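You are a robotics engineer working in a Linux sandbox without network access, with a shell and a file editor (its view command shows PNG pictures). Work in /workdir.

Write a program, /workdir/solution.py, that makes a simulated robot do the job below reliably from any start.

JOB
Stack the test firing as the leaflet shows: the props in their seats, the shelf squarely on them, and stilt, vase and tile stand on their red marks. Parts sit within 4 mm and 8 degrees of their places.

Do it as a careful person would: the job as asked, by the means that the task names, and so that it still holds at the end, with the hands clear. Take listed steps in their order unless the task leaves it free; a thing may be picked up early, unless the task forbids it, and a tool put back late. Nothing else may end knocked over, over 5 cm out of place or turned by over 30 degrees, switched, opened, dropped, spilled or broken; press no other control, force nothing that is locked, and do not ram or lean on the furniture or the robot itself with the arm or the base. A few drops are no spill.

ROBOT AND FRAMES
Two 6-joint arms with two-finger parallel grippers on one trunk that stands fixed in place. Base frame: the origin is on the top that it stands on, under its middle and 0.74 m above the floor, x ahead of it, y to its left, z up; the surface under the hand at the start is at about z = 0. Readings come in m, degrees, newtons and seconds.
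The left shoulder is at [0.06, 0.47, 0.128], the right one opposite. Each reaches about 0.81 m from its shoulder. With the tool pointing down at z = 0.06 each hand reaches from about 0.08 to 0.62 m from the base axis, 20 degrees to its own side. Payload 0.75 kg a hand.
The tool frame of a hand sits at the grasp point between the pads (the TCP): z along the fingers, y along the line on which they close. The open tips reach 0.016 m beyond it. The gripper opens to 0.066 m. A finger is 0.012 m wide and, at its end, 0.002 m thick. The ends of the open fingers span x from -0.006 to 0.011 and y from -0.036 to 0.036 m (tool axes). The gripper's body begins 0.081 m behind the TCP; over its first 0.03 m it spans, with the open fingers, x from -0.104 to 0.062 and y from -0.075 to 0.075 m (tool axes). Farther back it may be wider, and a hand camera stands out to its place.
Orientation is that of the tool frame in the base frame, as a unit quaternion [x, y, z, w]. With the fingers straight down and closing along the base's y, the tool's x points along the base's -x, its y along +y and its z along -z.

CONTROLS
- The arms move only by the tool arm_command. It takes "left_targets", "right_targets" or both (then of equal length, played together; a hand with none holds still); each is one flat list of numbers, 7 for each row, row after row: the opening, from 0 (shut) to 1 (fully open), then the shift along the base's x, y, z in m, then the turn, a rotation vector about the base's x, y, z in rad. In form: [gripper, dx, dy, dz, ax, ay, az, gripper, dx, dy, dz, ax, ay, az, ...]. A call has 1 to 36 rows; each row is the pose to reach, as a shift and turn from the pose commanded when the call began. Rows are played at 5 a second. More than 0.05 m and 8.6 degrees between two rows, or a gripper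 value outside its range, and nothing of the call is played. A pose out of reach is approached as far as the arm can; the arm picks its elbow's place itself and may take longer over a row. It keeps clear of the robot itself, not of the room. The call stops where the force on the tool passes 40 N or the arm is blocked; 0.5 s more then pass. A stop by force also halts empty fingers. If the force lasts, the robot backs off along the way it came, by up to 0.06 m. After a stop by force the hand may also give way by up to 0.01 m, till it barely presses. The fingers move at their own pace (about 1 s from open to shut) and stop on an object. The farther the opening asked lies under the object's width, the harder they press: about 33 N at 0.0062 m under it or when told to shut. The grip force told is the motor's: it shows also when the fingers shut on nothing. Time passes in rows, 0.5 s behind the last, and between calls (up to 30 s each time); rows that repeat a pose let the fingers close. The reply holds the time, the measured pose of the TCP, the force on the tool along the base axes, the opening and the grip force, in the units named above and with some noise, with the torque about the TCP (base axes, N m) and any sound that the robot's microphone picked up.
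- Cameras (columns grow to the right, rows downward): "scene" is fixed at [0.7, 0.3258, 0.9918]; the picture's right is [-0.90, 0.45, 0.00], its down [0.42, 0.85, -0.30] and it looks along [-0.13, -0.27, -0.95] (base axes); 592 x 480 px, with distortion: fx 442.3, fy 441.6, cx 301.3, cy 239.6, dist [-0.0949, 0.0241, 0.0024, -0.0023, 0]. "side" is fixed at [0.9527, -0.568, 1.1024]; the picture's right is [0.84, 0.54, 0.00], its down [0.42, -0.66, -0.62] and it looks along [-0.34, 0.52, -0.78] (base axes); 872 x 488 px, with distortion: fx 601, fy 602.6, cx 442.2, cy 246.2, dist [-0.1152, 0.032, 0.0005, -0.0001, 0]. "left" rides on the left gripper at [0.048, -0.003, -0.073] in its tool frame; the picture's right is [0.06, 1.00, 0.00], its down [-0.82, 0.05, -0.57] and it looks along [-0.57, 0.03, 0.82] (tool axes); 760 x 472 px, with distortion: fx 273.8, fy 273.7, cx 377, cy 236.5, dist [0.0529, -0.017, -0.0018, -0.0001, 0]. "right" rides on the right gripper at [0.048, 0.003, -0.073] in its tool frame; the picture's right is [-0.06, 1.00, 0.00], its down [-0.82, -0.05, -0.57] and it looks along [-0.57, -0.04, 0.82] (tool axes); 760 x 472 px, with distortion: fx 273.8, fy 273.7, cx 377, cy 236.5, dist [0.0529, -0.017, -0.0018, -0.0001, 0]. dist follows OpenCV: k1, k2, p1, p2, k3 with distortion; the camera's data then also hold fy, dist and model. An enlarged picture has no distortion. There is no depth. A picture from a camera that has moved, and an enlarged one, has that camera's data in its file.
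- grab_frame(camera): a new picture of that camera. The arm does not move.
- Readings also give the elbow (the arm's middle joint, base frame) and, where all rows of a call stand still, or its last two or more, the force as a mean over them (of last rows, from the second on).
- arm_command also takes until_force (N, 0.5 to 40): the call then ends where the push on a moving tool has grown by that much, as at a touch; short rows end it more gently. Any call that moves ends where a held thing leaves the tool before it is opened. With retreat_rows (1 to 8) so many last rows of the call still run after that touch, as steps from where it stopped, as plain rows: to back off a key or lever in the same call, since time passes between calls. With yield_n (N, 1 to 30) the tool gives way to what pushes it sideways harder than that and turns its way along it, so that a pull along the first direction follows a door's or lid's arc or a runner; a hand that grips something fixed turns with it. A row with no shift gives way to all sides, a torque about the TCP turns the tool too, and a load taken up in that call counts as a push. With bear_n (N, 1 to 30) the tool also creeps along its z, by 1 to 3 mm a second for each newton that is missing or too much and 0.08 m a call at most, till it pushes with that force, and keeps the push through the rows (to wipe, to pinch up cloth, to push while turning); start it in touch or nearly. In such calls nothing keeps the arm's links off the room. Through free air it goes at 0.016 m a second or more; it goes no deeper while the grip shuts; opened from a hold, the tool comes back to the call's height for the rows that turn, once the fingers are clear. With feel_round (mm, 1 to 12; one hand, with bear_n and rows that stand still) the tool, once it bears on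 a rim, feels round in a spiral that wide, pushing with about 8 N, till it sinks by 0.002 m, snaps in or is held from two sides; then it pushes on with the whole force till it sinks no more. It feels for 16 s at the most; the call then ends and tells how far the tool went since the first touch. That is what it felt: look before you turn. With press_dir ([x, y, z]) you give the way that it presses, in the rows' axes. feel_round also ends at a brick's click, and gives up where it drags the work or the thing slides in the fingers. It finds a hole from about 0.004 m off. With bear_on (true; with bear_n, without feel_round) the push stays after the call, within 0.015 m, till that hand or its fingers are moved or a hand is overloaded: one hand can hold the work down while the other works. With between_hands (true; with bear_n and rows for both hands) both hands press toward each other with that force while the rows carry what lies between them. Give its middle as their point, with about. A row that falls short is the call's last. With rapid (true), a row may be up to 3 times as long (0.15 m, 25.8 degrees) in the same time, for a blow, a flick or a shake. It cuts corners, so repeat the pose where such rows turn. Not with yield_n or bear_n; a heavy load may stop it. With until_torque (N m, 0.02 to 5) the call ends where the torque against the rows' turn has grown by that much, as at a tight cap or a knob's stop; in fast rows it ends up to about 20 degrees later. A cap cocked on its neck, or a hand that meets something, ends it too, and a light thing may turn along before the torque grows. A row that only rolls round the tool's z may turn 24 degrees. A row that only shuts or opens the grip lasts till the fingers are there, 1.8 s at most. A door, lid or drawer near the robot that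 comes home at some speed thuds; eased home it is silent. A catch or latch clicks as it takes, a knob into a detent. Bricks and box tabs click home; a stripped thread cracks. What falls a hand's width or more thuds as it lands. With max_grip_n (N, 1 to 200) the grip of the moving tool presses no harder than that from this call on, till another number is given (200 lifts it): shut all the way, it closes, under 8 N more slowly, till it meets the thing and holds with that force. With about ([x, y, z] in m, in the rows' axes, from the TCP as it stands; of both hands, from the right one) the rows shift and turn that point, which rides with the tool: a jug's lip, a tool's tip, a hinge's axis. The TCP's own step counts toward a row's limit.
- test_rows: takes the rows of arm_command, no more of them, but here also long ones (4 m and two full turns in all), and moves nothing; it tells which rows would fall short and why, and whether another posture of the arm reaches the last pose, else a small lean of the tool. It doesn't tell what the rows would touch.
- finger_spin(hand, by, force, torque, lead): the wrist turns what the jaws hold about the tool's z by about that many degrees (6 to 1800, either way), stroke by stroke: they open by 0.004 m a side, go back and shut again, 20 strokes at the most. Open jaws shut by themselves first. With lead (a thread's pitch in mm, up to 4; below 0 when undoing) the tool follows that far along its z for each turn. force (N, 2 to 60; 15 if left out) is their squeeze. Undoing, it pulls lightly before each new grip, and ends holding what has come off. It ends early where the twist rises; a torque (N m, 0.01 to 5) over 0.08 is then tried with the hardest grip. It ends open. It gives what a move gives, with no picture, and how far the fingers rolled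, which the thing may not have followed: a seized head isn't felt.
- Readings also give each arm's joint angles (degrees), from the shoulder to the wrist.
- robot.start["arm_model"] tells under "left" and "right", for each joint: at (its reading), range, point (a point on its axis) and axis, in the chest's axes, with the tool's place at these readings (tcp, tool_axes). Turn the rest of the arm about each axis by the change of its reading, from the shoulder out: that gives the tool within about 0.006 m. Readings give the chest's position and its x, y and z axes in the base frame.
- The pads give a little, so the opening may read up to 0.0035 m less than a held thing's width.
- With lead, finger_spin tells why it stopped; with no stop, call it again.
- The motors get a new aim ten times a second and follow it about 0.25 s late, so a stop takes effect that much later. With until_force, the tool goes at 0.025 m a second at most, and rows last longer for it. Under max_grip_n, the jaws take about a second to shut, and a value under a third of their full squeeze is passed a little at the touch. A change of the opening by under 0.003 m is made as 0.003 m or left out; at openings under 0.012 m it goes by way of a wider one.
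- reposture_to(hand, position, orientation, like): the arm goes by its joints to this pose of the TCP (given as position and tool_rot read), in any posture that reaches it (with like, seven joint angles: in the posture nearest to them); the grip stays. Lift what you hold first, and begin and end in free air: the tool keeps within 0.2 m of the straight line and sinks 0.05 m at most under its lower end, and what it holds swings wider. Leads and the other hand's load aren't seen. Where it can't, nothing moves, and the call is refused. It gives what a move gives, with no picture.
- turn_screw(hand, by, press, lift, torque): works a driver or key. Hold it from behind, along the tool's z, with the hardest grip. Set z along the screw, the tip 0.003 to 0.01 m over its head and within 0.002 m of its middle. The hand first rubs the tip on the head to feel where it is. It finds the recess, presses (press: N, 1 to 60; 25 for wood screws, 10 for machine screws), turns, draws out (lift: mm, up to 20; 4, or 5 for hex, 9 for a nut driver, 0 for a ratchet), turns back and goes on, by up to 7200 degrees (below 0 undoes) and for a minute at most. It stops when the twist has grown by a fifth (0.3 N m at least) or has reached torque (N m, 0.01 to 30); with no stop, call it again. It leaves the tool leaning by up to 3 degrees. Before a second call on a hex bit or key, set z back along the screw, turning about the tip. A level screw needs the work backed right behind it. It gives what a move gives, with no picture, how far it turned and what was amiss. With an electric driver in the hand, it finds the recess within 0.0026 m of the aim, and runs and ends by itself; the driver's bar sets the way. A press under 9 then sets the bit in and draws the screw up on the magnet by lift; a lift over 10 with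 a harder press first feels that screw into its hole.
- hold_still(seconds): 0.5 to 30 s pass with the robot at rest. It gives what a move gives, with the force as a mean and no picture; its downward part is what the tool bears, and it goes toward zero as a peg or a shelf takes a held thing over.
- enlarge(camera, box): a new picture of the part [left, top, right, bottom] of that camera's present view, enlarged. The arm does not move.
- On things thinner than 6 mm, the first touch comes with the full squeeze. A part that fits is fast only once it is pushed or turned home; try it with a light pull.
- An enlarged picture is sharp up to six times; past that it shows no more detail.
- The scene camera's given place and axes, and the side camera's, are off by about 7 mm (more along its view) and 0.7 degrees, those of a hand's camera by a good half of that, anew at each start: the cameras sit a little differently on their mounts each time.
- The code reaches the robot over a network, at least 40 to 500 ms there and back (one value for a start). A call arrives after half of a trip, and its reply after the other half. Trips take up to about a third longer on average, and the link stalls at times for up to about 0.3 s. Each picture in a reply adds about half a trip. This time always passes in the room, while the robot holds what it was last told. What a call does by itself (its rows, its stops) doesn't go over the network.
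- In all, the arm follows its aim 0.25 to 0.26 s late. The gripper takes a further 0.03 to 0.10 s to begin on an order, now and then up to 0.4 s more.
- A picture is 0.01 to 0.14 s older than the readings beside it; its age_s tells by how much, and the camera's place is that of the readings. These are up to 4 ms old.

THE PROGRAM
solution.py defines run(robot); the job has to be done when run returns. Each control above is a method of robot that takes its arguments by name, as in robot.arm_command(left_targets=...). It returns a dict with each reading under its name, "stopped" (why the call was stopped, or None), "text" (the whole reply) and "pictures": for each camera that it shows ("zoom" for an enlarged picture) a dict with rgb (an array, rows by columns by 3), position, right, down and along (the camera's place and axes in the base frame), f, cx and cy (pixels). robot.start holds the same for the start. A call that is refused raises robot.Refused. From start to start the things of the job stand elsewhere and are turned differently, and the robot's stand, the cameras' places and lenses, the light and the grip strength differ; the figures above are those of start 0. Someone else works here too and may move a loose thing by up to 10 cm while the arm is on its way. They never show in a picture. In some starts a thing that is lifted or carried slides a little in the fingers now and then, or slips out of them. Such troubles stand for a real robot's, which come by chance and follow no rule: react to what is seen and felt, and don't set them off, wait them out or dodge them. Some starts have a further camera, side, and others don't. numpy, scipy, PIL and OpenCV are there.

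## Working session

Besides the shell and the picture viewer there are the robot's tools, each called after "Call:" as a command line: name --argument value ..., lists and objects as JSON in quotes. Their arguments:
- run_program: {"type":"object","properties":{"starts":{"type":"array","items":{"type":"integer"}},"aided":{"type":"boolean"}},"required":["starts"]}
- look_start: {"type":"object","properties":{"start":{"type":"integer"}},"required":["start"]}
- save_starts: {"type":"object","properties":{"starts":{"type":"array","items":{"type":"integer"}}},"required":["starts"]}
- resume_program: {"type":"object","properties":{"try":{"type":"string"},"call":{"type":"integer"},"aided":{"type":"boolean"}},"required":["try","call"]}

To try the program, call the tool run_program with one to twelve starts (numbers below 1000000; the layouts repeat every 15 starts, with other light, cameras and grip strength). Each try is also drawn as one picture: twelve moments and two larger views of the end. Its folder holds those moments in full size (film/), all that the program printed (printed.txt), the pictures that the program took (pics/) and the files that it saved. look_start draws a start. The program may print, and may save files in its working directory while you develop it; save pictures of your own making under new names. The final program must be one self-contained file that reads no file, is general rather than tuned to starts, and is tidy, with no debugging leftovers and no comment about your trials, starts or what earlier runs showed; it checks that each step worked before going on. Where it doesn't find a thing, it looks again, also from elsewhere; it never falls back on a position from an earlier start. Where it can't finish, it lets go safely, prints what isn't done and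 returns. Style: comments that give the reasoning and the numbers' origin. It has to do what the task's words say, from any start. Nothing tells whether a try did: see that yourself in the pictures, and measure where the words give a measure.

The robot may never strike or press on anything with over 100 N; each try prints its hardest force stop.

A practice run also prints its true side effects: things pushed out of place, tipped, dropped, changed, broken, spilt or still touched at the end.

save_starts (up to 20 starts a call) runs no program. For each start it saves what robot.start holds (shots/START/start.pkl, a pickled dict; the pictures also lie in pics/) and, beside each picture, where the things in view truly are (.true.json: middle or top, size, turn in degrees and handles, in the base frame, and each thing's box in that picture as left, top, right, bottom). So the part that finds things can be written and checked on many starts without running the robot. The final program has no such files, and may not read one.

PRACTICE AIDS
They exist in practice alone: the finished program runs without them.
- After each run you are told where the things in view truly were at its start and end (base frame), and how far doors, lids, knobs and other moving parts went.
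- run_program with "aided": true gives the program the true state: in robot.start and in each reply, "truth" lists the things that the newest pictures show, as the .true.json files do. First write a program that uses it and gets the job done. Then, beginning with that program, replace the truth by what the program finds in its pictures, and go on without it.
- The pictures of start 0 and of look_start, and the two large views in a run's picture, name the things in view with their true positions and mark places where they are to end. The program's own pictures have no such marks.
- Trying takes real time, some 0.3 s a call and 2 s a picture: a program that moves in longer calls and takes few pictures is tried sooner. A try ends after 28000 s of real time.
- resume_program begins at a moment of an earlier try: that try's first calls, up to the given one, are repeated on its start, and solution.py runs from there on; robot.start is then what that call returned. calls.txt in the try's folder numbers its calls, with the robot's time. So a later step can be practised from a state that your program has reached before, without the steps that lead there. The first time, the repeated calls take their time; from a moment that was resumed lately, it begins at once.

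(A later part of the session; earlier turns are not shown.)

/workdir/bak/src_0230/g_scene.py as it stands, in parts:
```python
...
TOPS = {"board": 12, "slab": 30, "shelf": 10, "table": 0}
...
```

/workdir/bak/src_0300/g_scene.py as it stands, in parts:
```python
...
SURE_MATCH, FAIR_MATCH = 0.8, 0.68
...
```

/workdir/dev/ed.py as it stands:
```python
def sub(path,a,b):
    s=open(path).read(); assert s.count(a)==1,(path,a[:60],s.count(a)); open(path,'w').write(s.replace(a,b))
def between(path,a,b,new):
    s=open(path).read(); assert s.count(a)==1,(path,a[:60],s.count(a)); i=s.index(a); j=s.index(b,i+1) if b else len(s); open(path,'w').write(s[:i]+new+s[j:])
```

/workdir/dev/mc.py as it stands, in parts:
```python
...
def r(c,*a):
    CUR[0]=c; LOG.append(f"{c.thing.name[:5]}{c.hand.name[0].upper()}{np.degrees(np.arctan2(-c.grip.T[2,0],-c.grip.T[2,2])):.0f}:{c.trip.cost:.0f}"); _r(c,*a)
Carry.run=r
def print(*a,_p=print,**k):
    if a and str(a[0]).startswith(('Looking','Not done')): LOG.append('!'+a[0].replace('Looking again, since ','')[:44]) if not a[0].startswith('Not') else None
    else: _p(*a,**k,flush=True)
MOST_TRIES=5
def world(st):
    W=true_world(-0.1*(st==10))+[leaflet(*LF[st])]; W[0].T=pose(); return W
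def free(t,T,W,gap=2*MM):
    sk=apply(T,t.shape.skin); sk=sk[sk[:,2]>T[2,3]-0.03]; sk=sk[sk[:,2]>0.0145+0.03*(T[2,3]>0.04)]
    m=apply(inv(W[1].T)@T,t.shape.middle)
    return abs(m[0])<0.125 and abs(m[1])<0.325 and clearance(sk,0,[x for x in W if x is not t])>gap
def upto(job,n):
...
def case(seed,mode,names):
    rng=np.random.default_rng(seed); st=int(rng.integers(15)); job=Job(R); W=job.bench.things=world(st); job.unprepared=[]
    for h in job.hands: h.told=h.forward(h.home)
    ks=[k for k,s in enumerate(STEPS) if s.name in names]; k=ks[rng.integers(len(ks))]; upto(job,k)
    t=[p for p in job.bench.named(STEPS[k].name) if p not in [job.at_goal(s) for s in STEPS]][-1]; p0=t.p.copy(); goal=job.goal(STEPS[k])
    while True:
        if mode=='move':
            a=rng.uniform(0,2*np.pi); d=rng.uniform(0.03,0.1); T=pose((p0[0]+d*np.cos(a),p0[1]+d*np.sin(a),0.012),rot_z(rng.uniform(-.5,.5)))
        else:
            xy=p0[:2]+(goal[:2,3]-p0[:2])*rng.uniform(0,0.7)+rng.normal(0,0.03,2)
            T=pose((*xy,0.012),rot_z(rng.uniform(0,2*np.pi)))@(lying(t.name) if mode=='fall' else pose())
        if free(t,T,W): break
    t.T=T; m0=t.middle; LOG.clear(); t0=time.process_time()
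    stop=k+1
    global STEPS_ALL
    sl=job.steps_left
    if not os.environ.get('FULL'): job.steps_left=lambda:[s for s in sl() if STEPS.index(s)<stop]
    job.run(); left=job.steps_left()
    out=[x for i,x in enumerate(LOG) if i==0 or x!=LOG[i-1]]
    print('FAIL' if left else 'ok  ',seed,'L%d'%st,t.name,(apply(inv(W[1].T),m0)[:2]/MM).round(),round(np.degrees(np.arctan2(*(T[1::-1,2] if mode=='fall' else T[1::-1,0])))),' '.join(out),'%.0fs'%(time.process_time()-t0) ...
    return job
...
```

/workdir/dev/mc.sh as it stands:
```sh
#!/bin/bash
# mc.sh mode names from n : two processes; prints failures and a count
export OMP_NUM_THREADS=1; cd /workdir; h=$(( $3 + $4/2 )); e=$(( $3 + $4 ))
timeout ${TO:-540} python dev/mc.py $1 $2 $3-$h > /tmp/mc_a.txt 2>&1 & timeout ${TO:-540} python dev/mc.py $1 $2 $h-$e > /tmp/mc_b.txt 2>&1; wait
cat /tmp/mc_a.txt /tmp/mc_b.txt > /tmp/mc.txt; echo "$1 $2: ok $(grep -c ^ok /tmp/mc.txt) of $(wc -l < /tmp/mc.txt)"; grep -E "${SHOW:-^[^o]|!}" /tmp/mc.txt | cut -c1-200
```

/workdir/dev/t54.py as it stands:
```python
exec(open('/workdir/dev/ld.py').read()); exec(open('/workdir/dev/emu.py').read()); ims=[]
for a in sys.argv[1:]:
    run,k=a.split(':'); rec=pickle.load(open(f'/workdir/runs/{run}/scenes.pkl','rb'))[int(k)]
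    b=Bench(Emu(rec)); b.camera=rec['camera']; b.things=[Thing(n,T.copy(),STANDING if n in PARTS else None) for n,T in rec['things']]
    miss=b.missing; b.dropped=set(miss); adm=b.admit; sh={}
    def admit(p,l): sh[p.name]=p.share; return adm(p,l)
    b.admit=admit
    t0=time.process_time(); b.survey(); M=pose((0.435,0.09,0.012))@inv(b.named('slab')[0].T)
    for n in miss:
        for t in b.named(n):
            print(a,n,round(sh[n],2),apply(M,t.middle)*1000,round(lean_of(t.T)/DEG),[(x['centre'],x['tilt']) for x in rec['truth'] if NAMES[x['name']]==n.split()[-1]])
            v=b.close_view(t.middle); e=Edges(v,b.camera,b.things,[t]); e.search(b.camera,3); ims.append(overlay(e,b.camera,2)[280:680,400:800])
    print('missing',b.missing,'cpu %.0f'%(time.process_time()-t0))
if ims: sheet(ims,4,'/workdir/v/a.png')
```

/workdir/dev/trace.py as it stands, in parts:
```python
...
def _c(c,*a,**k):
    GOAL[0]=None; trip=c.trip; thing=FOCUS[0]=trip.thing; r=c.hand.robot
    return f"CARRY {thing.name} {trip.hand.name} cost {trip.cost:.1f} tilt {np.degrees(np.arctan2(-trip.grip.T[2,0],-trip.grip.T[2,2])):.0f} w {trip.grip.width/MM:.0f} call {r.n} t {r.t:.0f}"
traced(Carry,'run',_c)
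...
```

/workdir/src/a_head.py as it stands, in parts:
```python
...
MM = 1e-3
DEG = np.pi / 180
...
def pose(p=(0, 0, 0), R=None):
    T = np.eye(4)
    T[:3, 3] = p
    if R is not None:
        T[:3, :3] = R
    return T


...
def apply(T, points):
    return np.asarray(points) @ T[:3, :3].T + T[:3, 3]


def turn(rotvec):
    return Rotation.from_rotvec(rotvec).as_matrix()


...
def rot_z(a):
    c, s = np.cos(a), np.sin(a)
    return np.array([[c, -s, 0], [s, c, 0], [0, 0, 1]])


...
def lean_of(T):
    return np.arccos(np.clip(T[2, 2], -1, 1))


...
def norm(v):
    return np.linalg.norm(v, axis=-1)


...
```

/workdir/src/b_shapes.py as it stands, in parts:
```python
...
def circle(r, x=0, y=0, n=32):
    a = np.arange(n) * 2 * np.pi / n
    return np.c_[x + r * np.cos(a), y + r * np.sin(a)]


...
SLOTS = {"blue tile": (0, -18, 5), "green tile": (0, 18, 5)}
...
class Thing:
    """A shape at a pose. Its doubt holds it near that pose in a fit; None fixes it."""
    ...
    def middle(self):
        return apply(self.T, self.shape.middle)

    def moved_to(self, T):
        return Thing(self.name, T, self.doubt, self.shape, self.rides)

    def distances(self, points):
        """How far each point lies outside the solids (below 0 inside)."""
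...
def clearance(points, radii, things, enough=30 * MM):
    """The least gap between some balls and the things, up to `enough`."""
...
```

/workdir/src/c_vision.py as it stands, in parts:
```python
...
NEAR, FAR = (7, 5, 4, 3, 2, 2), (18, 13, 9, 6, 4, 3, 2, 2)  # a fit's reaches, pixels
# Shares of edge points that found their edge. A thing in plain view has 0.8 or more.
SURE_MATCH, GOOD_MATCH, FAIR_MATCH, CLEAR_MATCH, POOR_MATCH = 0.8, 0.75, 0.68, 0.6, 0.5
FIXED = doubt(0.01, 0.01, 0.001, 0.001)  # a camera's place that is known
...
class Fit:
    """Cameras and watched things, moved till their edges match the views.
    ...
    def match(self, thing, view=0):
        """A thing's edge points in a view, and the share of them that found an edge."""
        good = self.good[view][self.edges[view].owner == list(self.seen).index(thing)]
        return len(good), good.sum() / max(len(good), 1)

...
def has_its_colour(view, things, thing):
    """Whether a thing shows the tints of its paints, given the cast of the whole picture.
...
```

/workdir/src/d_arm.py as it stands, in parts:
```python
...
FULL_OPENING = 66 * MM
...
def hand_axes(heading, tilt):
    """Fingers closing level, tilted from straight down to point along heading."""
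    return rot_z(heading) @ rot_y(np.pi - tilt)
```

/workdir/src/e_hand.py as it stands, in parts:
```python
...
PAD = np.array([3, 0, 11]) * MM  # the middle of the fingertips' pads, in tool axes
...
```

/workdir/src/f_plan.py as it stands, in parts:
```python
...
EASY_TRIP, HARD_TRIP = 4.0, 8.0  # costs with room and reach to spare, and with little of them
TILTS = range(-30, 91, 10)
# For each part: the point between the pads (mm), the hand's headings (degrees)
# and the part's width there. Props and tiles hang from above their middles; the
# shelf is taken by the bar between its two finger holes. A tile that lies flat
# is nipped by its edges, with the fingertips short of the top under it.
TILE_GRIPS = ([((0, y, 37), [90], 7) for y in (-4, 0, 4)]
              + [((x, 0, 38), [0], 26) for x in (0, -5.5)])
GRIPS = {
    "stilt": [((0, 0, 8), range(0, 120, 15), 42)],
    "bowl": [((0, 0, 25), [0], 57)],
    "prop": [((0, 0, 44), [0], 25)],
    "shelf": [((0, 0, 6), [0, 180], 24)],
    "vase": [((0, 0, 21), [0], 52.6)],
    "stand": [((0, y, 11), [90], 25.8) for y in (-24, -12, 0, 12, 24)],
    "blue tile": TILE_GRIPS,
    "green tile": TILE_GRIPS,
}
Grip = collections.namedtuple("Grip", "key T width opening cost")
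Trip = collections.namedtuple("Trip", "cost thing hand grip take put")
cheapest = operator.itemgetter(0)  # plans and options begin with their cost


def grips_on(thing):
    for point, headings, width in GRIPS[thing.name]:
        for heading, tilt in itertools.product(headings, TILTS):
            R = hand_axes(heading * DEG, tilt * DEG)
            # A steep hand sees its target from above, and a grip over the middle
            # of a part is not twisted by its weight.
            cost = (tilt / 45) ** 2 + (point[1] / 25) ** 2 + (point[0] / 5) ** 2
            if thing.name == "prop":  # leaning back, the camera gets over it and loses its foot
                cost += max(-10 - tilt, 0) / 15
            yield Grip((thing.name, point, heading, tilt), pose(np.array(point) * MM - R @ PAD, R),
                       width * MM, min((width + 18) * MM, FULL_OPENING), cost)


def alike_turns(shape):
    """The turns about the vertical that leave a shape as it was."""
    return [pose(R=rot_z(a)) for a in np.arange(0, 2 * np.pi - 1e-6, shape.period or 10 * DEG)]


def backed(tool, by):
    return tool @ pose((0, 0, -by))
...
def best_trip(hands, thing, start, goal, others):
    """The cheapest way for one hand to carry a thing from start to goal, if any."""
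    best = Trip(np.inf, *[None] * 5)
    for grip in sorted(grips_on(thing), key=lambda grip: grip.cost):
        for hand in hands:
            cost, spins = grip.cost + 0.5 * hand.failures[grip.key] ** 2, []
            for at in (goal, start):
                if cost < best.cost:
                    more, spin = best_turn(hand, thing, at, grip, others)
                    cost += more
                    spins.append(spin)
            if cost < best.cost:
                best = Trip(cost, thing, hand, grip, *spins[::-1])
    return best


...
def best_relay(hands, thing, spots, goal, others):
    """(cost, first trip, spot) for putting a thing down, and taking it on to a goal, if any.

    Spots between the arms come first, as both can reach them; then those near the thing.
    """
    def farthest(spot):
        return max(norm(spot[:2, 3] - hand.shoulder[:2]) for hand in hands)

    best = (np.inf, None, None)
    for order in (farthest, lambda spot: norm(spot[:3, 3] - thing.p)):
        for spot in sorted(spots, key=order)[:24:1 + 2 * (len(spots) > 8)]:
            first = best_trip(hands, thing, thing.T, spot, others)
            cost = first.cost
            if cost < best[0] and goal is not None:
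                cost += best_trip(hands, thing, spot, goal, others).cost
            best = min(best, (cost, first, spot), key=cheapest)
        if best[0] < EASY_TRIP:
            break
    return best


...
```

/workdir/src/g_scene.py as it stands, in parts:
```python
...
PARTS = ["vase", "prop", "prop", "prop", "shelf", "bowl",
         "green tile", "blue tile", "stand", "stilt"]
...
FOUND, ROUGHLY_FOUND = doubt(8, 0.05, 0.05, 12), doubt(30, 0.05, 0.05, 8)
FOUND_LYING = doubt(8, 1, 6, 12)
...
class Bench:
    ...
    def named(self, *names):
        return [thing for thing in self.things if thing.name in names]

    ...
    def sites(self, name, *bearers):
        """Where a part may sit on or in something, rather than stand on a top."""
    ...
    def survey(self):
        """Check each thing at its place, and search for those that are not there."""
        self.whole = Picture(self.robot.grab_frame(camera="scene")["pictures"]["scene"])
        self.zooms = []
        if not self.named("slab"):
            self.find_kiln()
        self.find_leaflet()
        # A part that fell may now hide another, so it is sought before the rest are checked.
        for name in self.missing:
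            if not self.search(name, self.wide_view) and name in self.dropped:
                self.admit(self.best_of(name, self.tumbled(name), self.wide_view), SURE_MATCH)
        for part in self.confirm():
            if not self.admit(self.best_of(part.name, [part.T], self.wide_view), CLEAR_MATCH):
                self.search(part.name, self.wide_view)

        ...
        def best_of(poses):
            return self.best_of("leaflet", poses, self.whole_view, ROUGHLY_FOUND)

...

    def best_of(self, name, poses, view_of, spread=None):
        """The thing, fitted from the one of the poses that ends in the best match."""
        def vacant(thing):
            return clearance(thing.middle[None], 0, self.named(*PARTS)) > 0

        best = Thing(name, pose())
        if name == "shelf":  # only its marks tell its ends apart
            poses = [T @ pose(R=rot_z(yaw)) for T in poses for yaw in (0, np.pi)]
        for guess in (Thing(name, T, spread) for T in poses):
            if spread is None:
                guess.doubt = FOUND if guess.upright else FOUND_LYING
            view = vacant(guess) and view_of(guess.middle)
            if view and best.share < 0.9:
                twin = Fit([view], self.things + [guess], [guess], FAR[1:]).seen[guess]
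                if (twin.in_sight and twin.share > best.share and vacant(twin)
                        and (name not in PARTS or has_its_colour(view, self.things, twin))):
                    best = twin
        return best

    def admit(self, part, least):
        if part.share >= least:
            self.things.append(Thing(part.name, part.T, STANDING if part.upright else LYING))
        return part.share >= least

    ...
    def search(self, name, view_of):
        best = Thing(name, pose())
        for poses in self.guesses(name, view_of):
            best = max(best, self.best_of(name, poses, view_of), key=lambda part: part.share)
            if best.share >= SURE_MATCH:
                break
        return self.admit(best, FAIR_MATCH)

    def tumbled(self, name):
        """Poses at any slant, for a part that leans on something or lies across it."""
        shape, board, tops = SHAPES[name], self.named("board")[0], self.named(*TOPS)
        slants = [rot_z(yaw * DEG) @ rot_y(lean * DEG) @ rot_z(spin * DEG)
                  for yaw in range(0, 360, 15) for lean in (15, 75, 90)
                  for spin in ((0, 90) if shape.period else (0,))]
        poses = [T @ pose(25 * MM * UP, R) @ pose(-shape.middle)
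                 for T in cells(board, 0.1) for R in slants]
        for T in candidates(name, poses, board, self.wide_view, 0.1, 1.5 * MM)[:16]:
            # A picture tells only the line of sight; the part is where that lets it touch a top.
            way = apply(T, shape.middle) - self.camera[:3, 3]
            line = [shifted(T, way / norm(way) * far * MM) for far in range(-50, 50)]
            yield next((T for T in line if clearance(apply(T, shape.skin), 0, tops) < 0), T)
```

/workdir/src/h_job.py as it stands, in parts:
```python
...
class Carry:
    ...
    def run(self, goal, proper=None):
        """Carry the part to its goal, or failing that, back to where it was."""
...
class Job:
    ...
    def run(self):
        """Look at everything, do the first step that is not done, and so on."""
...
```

```bash
cd /workdir; export OMP_NUM_THREADS=1; python3 - <<'E'
import sys; sys.path.insert(0,'dev')
from ed import *
sub('dev/mc.py',"    else: _p(*a,**k,flush=True)\n","""    else: _p(*a,**k,flush=True)
    if a and 'neither' in str(a[0]) and str(a[0]).startswith('Looking'): raise StopIteration
""")
sub('dev/mc.py',"    job.run(); left","    with contextlib.suppress(StopIteration): job.run()\n    left")
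sub('dev/mc.py',"    stop=k+1\n","    stop=k+1 if t.name!='prop' or mode!='fall' else 5\n")
sub('dev/mc.py',"*rng.uniform(0,0.7)+rng.normal(0,0.03,2)","*rng.uniform(0,0.5)+rng.normal(0,0.04,2)")
sub('dev/mc.py',"abs(m[0])<0.125","abs(m[0])<0.13")
E
SHOW=^F dev/mc.sh fall blue_tile,green_tile 0 40
```

```text
fall blue_tile,green_tile: ok 17 of 36
FAIL 1 L7 blue tile [ -22. -139.] 112 !neither hand can move the blue tile as neede 24s
FAIL 3 L12 green tile [ -13. -144.] 1 !neither hand can move the green tile as need 23s
FAIL 5 L10 blue tile [ -22. -133.] 157 !neither hand can move the blue tile as neede 23s
FAIL 7 L14 blue tile [-119. -149.] 78 !neither hand can move the blue tile as neede 24s
FAIL 8 L10 green tile [ -29. -158.] 67 !neither hand can move the green tile as need 19s
FAIL 9 L6 blue tile [  -5. -125.] -28 !neither hand can move the blue tile as neede 23s
FAIL 11 L2 green tile [ -10. -173.] 53 !neither hand can move the green tile as need 25s
FAIL 12 L9 green tile [ -47. -132.] 147 !neither hand can move the green tile as need 30s
FAIL 13 L13 blue tile [ -34. -141.] -174 !neither hand can move the blue tile as neede 33s
FAIL 14 L2 blue tile [-129. -243.] -129 !neither hand can move the blue tile as neede 25s
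FAIL 15 L13 blue tile [ -40. -130.] 27 !neither hand can move the blue tile as neede 26s
FAIL 19 L8 green tile [ -24. -151.] 112 !neither hand can move the green tile as need 26s
FAIL 20 L13 green tile [  -5. -145.] 147 !neither hand can move the green tile as need 24s
FAIL 21 L4 blue tile [-119. -128.] -132 !neither hand can move the blue tile as neede 23s
FAIL 23 L0 blue tile [ -19. -164.] -132 !neither hand can move the blue tile as neede 27s
FAIL 26 L12 green tile [-122. -107.] 87 !neither hand can move the green tile as need 29s
FAIL 28 L9 blue tile [ -13. -177.] 64 !neither hand can move the blue tile as neede 26s
FAIL 31 L8 blue tile [ -45. -147.] -96 !neither hand can move the blue tile as neede 28s
FAIL 35 L1 green tile [ -15. -128.] 35 !neither hand can move the green tile as need 25s
```

```bash
cd /workdir; export OMP_NUM_THREADS=1; python3 - <<'E'
import sys; sys.path.insert(0,'dev')
from ed import *
between('src/f_plan.py','TILTS = range','def alike_turns','''# For each part: the point between the pads (mm), the hand's headings (degrees)
# and the part's width there. Props and tiles hang from above their middles; the
# shelf is taken by the bar between its two finger holes.
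GRIPS = {
    "stilt": [((0, 0, 8), range(0, 120, 15), 42)],
    "bowl": [((0, 0, 25), [0], 57)],
    "prop": [((0, 0, 44), [0], 25)],
    "shelf": [((0, 0, 6), [0, 180], 24)],
    "vase": [((0, 0, 21), [0], 52.6)],
    "stand": [((0, y, 11), [90], 25.8) for y in (-24, -12, 0, 12, 24)],
    **dict.fromkeys(SLOTS, [((0, y, 37), [90], 7) for y in (-4, 0, 4)] + [((0, 0, 38), [0], 26)]),
}
# A tile that lies flat is nipped by its sides or its ends, the fingertips short of the top
# under it. Each nip: the point, the turn from a grip across its sides, and the width.
NIPS = [((x, 0, z), turn((roll * DEG, 0, 0)), width)
        for x in (-5, 5) for z, roll, width in ((38, 0, 26), (25, 90, 50))]
Grip = collections.namedtuple("Grip", "key T width opening cost")
Trip = collections.namedtuple("Trip", "cost thing hand grip take put")
cheapest = operator.itemgetter(0)  # plans and options begin with their cost


def grips_on(thing):
    """A steep hand sees its target from above, and a grip over the middle of a part is
    not twisted by its weight. A fallen part may lie in a tight place, so there the
    fingers open less wide, and may come from either of its ends."""
    holds = [(point, rot_z(heading * DEG), width)
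             for point, headings, width in GRIPS[thing.name] for heading in headings]
    tilts, steepest, spare = range(-30, 91, 10), 0, 18
    if thing.fallen:
        tilts, steepest, spare = range(-135, 136, 15), 75, 12
        holds += NIPS * (thing.name in SLOTS)
    for (k, (point, R, width)), tilt in itertools.product(enumerate(holds), tilts):
        R = R @ hand_axes(0, tilt * DEG)
        cost = ((abs(tilt) - steepest) / 45) ** 2 + (point[1] / 25) ** 2
        if thing.name == "prop":  # leaning back, the camera gets over it and loses its foot
            cost += np.clip(-10 - tilt, 0, 20) / 15
        yield Grip((thing.name, k, tilt), pose(np.array(point) * MM - R @ PAD, R),
                   width * MM, min((width + spare) * MM, FULL_OPENING), cost)


''')
sub('src/f_plan.py','''    best = (np.inf, None, None)
    for order in''','''    best = (np.inf, None, None)
    if not best_trip(hands, thing, thing.T, thing.T, others).hand:
        return best
    for order in''')
E
sed -i 's/np.degrees(np.arctan2(-c.grip.T\[2,0\],-c.grip.T\[2,2\])):.0f}/c.grip.key[2]}w{c.grip.width*1000:.0f}/' dev/mc.py; sed -i 's/np.degrees(np.arctan2(-trip.grip.T\[2,0\],-trip.grip.T\[2,2\])):.0f/trip.grip.key[2]/' dev/trace.py; SHOW=. dev/mc.sh fall blue_tile,green_tile 0 40
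```

```text
fall blue_tile,green_tile: ok 25 of 27
ok   0 L12 blue tile [ -45. -128.] -67 blue R60w26:2 blue R60w7:2 14s
ok   1 L7 blue tile [ -22. -139.] 112 blue R-105w26:3 blue R-45w26:3 blue R60w7:2 51s
ok   2 L12 green tile [ -86. -274.] -144 greenR-90w26:2 greenR60w26:2 greenR60w7:5 58s
ok   3 L12 green tile [ -13. -144.] 1 greenR75w50:3 greenR60w26:2 greenR60w7:5 65s
ok   4 L10 blue tile [ -23. -162.] -146 blue R60w26:3 blue R-30w7:1 15s
ok   5 L10 blue tile [ -22. -133.] 157 blue R-60w50:4 blue R60w26:2 blue R-30w7:1 55s
ok   6 L6 blue tile [ -33. -137.] -62 blue R60w26:2 blue R60w7:2 14s
ok   7 L14 blue tile [-119. -149.] 78 blue R-75w50:3 blue R60w26:2 blue R60w7:2 51s
ok   8 L10 green tile [ -29. -158.] 67 greenR-90w26:3 greenR60w26:2 greenR40w7:1 52s
ok   9 L6 blue tile [  -5. -125.] -28 blue R75w50:4 blue R60w26:2 blue R60w7:2 51s
ok   10 L11 blue tile [ -20. -185.] -152 blue R60w26:3 blue R60w7:2 18s
ok   11 L2 green tile [ -10. -173.] 53 greenR-90w50:2 greenR60w26:2 greenR60w7:5 58s
FAIL 12 L9 green tile [ -47. -132.] 147 blue R0w7:0 !neither hand can move the green tile as need 8s
ok   13 L13 blue tile [ -34. -141.] -174 blue R-45w26:3 blue R60w7:2 11s
ok   20 L13 green tile [  -5. -145.] 147 greenR-60w50:4 greenR75w26:1 greenR70w7:4 66s
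ok   21 L4 blue tile [-119. -128.] -132 blue R-60w26:6 blue R-45w26:3 blue R60w7:2 54s
ok   22 L11 green tile [  -4. -190.] 152 greenR-90w26:2 greenR60w26:2 greenR60w7:5 62s
ok   23 L0 blue tile [ -19. -164.] -132 blue R-75w50:3 blue R-45w26:3 blue R60w7:2 51s
ok   24 L5 green tile [ -31. -196.] -65 greenR-45w26:3 greenR60w7:5 25s
ok   25 L7 green tile [-106. -301.] 1 greenR75w26:1 greenR70w7:4 23s
ok   26 L12 green tile [-122. -107.] 87 greenR-75w50:3 greenR-45w26:3 greenL50w7:1 57s
ok   27 L0 blue tile [ -30. -173.] -25 blue R90w26:2 blue R-45w26:3 blue R60w7:2 46s
ok   28 L9 blue tile [ -13. -177.] 64 blue R-90w50:2 blue R60w26:2 blue R60w7:2 44s
ok   29 L14 green tile [ -37. -145.] -57 greenR60w26:2 greenR70w7:4 22s
ok   30 L1 green tile [ -54. -127.] -35 greenR60w26:3 greenR70w7:4 24s
FAIL 31 L8 blue tile [ -45. -147.] -96 !neither hand can move the blue tile as neede 4s
ok   32 L13 green tile [ -33. -131.] -67 greenR-45w26:4 greenR70w7:4 26s
```

```bash
cd /workdir; export OMP_NUM_THREADS=1; python3 - <<'E'
import sys; sys.path.insert(0,'dev')
from ed import *
sub('src/f_plan.py','sorted(grips_on(thing), key','sorted(grips_on(thing.moved_to(start)), key')
sub('src/g_scene.py','for lean in (15, 75, 90)','for lean in range(0, 136, 15)')
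sub('src/g_scene.py','''            if not self.search(name, self.wide_view) and name in self.dropped:
                self.admit(self.best_of(name, self.tumbled(name), self.wide_view), SURE_MATCH)
''','''            self.search(name, self.wide_view)
''')
sub('src/g_scene.py','''                break
        return self.admit(best, FAIR_MATCH)
''','''                break
        if name in self.dropped and view_of == self.wide_view and best.share < 0.9:
            askew = self.best_of(name, self.tumbled(name), view_of)
            print('   plain',best.share,best.middle,'askew',askew.share,askew.middle,lean_of(askew.T)/DEG)
            best = askew if askew.share > max(best.share, SURE_MATCH) else best
        self.admit(best, FAIR_MATCH)
''')
E
python3 dev/t54.py 038_start2:12 038_start3:12 038_start9:12 > /tmp/a.txt & python3 dev/t54.py 038_start10:13;  wait; cat /tmp/a.txt; grep -n "SURVEY" runs/038_start{3,9}/trace.txt | cut -c1-100 | grep green | head
```

```text
   plain 0.0 [0.   0.   0.03] askew 0.9534883720930233 [ 0.38 -0.26  0.04] 120.3575311451416
038_start10:13 green tile 0.95 [ 371.29 -148.25   35.04] 120 [([0.37, -0.16, 0.042], 0), ([0.371, -0.248, 0.036], 121)]
missing [] cpu 82
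038_start2:12 green tile 0.97 [ 356.71 -112.63   36.8 ] 0 [([0.37, -0.06, 0.042], 0), ([0.361, -0.109, 0.051], 0)]
missing [] cpu 3
038_start3:12 green tile 0.95 [310.07 -96.09   3.25] 91 [([0.37, -0.06, 0.042], 0), ([0.29, -0.094, 0.004], 90)]
missing [] cpu 37
   plain 0.8409090909090909 [ 0.48 -0.09  0.02] askew 0.9090909090909091 [ 0.48 -0.09  0.02] 74.82429150089773
038_start9:12 green tile 0.91 [493.78 -74.91  21.61] 75 [([0.37, -0.06, 0.042], 0), ([0.493, -0.076, 0.016], 90)]
missing [] cpu 56
runs/038_start3/trace.txt:315:SURVEY#12 cpu 33 z28 missing [] new ['green tile'] vase[-34.7   0.3] p
runs/038_start9/trace.txt:323:SURVEY#12 cpu 8 z8 missing [] new ['green tile'] prop[42.5 62.3] prop[
```

```bash
cd /workdir; export OMP_NUM_THREADS=1; python3 - <<'E'
import sys; sys.path.insert(0,'dev')
from ed import *
sub('src/g_scene.py','''    def best_of(self, name''','''    def can_rest(self, part):
        """Whether a part is at a site, or else is not sunk into a top and would not fall."""
        if any(norm(part.p - T[:3, 3]) < 6 * MM for T in self.sites(part.name)):
            return True
        skin = apply(part.T, part.shape.skin)
        touch = np.min([thing.distances(skin) for thing in self.things], 0) < 3 * MM
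        beyond = (skin[touch] - part.middle)[:, :2] @ circle(1, n=8).T > -3 * MM
        return (clearance(skin, 0, self.named(*TOPS)) > -2.5 * MM
                and (part.upright or beyond.any(0).all()))

    def best_of(self, name''')
sub('src/g_scene.py','''        best = Thing(name, pose())
        if name == "shelf":  # only''','''        def likely(twin, view):
            return name not in PARTS or (vacant(twin) and self.can_rest(twin)
                                         and has_its_colour(view, self.things, twin))

        best = Thing(name, pose())
        if name == "shelf":  # only''')
sub('src/g_scene.py','''                if (twin.in_sight and twin.share > best.share and vacant(twin)
                        and (name not in PARTS or has_its_colour(view, self.things, twin))):
''','''                if twin.in_sight and twin.share > best.share and likely(twin, view):
''')
E
python3 dev/t54.py 038_start2:12 038_start3:12 038_start9:12 036_start2:7 > /tmp/a.txt & python3 dev/t54.py 038_start10:13 036_start5:1 036_start7:1 036_start2:4;  wait; cat /tmp/a.txt
```

```text
   plain 0.0 [0.   0.   0.03] askew 0.9534883720930233 [ 0.38 -0.26  0.04] 120.3575311451416
038_start10:13 green tile 0.95 [ 371.29 -148.25   35.04] 120 [([0.37, -0.16, 0.042], 0), ([0.371, -0.248, 0.036], 121)]
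missing [] cpu 51
   plain 0.0 [0.   0.   0.03] askew 0.7837837837837838 [ 0.38 -0.11  0.04] 89.11471243771523
missing ['green tile'] cpu 88
036_start7:1 green tile 0.97 [ 370.91 -125.     44.62] 16 [([0.37, -0.06, 0.042], 0), ([0.37, -0.126, 0.045], 16)]
missing [] cpu 2
   plain 0.8775510204081632 [ 0.35 -0.04  0.02] askew 0.8571428571428571 [ 0.35 -0.04  0.02] 87.20209251442415
036_start2:4 blue tile 0.88 [333.63 -44.64  16.6 ] 87 [([0.332, -0.046, 0.016], 90), ([0.37, -0.12, 0.042], 0)]
missing [] cpu 64
038_start2:12 green tile 0.97 [ 356.71 -112.63   36.8 ] 0 [([0.37, -0.06, 0.042], 0), ([0.361, -0.109, 0.051], 0)]
missing [] cpu 2
   plain 0.55 [ 0.29 -0.11  0.  ] askew 0.5897435897435898 [0.41 0.26 0.05] 134.9769508177796
missing ['green tile'] cpu 53
   plain 0.8409090909090909 [ 0.48 -0.09  0.02] askew 0.8636363636363636 [ 0.48 -0.09  0.02] 87.84866223496178
038_start9:12 green tile 0.86 [493.16 -75.49  15.9 ] 88 [([0.37, -0.06, 0.042], 0), ([0.493, -0.076, 0.016], 90)]
missing [] cpu 64
   plain 0.6530612244897959 [0.54 0.29 0.03] askew 0.9690721649484536 [0.54 0.29 0.04] 15.574647834118224
036_start2:7 bowl 0.97 [520.85 285.48  35.09] 16 [([0.521, 0.286, 0.035], 15)]
missing [] cpu 53
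```

```bash
cd /workdir; export OMP_NUM_THREADS=1; python3 - <<'E'
import sys; sys.path.insert(0,'dev')
from ed import *
between('src/g_scene.py','    def can_rest(self','    def admit(','''    def unease(self, part):
        """What is taken off a part's match where it is sunk into a top, or would fall."""
        if any(norm(part.p - T[:3, 3]) < 6 * MM for T in self.sites(part.name)):
            return 0
        skin = apply(part.T, part.shape.skin)
        sunk = max(-clearance(skin, 0, self.named(*TOPS)) - 1 * MM, 0)
        touch = np.min([thing.distances(skin) for thing in self.things], 0) < 4 * MM
        borne = ((skin[touch] - part.middle)[:, :2] @ circle(1, n=8).T > -3 * MM).any(0).all()
        return sunk / (15 * MM) + 0.2 * (not (part.upright or borne))

    def best_of(self, name, poses, view_of, spread=None):
        """The thing, fitted from the one of the poses that ends in the best match."""
        def vacant(thing):
            return clearance(thing.middle[None], 0, self.named(*PARTS)) > 0

        best = Thing(name, pose())
        if name == "shelf":  # only its marks tell its ends apart
            poses = [T @ pose(R=rot_z(yaw)) for T in poses for yaw in (0, np.pi)]
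        for guess in (Thing(name, T, spread) for T in poses):
            if spread is None:
                guess.doubt = FOUND if guess.upright else FOUND_LYING
            view = vacant(guess) and view_of(guess.middle)
            if view and best.share < PLAIN_MATCH:
                twin = Fit([view], self.things + [guess], [guess], FAR[1:]).seen[guess]
                if name in PARTS and twin.share > best.share:
                    twin.share -= self.unease(twin)
                    twin.share *= vacant(twin) and has_its_colour(view, self.things, twin)
                if twin.in_sight and twin.share > best.share:
                    best = twin
        return best

''')
sub('src/g_scene.py','and best.share < 0.9:','and best.share < PLAIN_MATCH:')
sub('src/g_scene.py','1.5 * MM)[:16]:','1.5 * MM)[:30]:')
sub('src/c_vision.py','SURE_MATCH, GOOD_MATCH, FAIR_MATCH, CLEAR_MATCH, POOR_MATCH = 0.8, 0.75, 0.68, 0.6, 0.5','PLAIN_MATCH, SURE_MATCH, GOOD_MATCH = 0.9, 0.8, 0.75\nFAIR_MATCH, CLEAR_MATCH, POOR_MATCH = 0.68, 0.6, 0.5')
E
python3 dev/t54.py 038_start2:12 038_start3:12 038_start9:12  > /tmp/a.txt & python3 dev/t54.py 036_start5:1 036_start5:4 ;  wait; cat /tmp/a.txt
```

```text
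   plain 0.0 [0.   0.   0.03] askew 0.7829475241739131 [ 0.38 -0.11  0.04] 89.11471243771523
missing ['green tile'] cpu 94
   plain 0.0 [0.   0.   0.03] askew 0.925 [ 0.38 -0.12  0.04] 89.67300852209416
036_start5:4 green tile 0.92 [ 369.11 -106.74   37.96] 90 [([0.371, -0.06, 0.042], 0), ([0.369, -0.107, 0.039], 89)]
missing [] cpu 92
   plain 0.8719120797919278 [ 0.37 -0.1   0.04] askew 0.9743589743589743 [ 0.37 -0.1   0.05] 0.06432606708383518
038_start2:12 green tile 0.97 [ 361.52 -107.94   50.35] 0 [([0.37, -0.06, 0.042], 0), ([0.361, -0.109, 0.051], 0)]
missing [] cpu 60
   plain 0.6960216493407326 [ 0.31 -0.11  0.  ] askew 0.6566092706657132 [ 0.29 -0.1   0.01] 106.2168407531555
038_start3:12 green tile 0.7 [309.99 -96.39   3.2 ] 91 [([0.37, -0.06, 0.042], 0), ([0.29, -0.094, 0.004], 90)]
missing [] cpu 98
   plain 0.8409090909090909 [ 0.48 -0.09  0.02] askew 0.8636363636363636 [ 0.48 -0.09  0.02] 87.84866223496178
038_start9:12 green tile 0.86 [493.16 -75.49  15.9 ] 88 [([0.37, -0.06, 0.042], 0), ([0.493, -0.076, 0.016], 90)]
missing [] cpu 68
```

```bash
cd /workdir; ls; ls src dev; wc -l src/*.py; grep -n "print(" src/*.py
```

```text
bak
dev
pics
runs
shots
solution.py
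src
start0
v
dev:
aid.py
base.py
c.sh
calib.py
calibf.py
cams.pkl
dims.json
drop.py
dropjob.py
droponly.py
e1.py
e10.py
e11.py
e12.py
e13.py
e2.py
e3.py
e4.py
e5.py
e6.py
e7.py
e8.py
e9.py
ed.py
emu.py
fin.py
handdata.pkl
ld.py
leaflets.pkl
mc.py
mc.sh
mk.sh
mounts.pkl
pics.py
pt.py
show.py
show2.py
src_old
sum.py
t1.py
t10.py
t11.py
t12.py
t13.py
t14.py
t15.py
t16.py
t17.py
t18.py
t19.py
t2.py
t20.py
t21.py
t22.py
t23.py
t24.py
t25.py
t26.py
t27.py
t28.py
t29.py
t3.py
t30.py
t31.py
t32.py
t33.py
t34.py
t35.py
t4.py
t40.py
t41.py
t42.py
t43.py
t44.py
t45.py
t46.py
t5.py
t50.py
t51.py
t52.py
t53.py
t54.py
t55.py
t6.py
t7.py
t8.py
t9.py
tr.sh
trace.py
truth.py
util.py
vis.py

src:
a_head.py
b_shapes.py
c_vision.py
d_arm.py
e_hand.py
f_plan.py
g_scene.py
h_job.py
   104 src/a_head.py
   289 src/b_shapes.py
   342 src/c_vision.py
   173 src/d_arm.py
   308 src/e_hand.py
   160 src/f_plan.py
   293 src/g_scene.py
   412 src/h_job.py
  2081 total
src/g_scene.py:275:            print('   plain',best.share,best.middle,'askew',askew.share,askew.middle,lean_of(askew.T)/DEG)
src/h_job.py:250:                print(f"Looking again, since {trouble}.")
src/h_job.py:255:            print(f"Not done: the {step.name} on the {step.bearer}.")
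```

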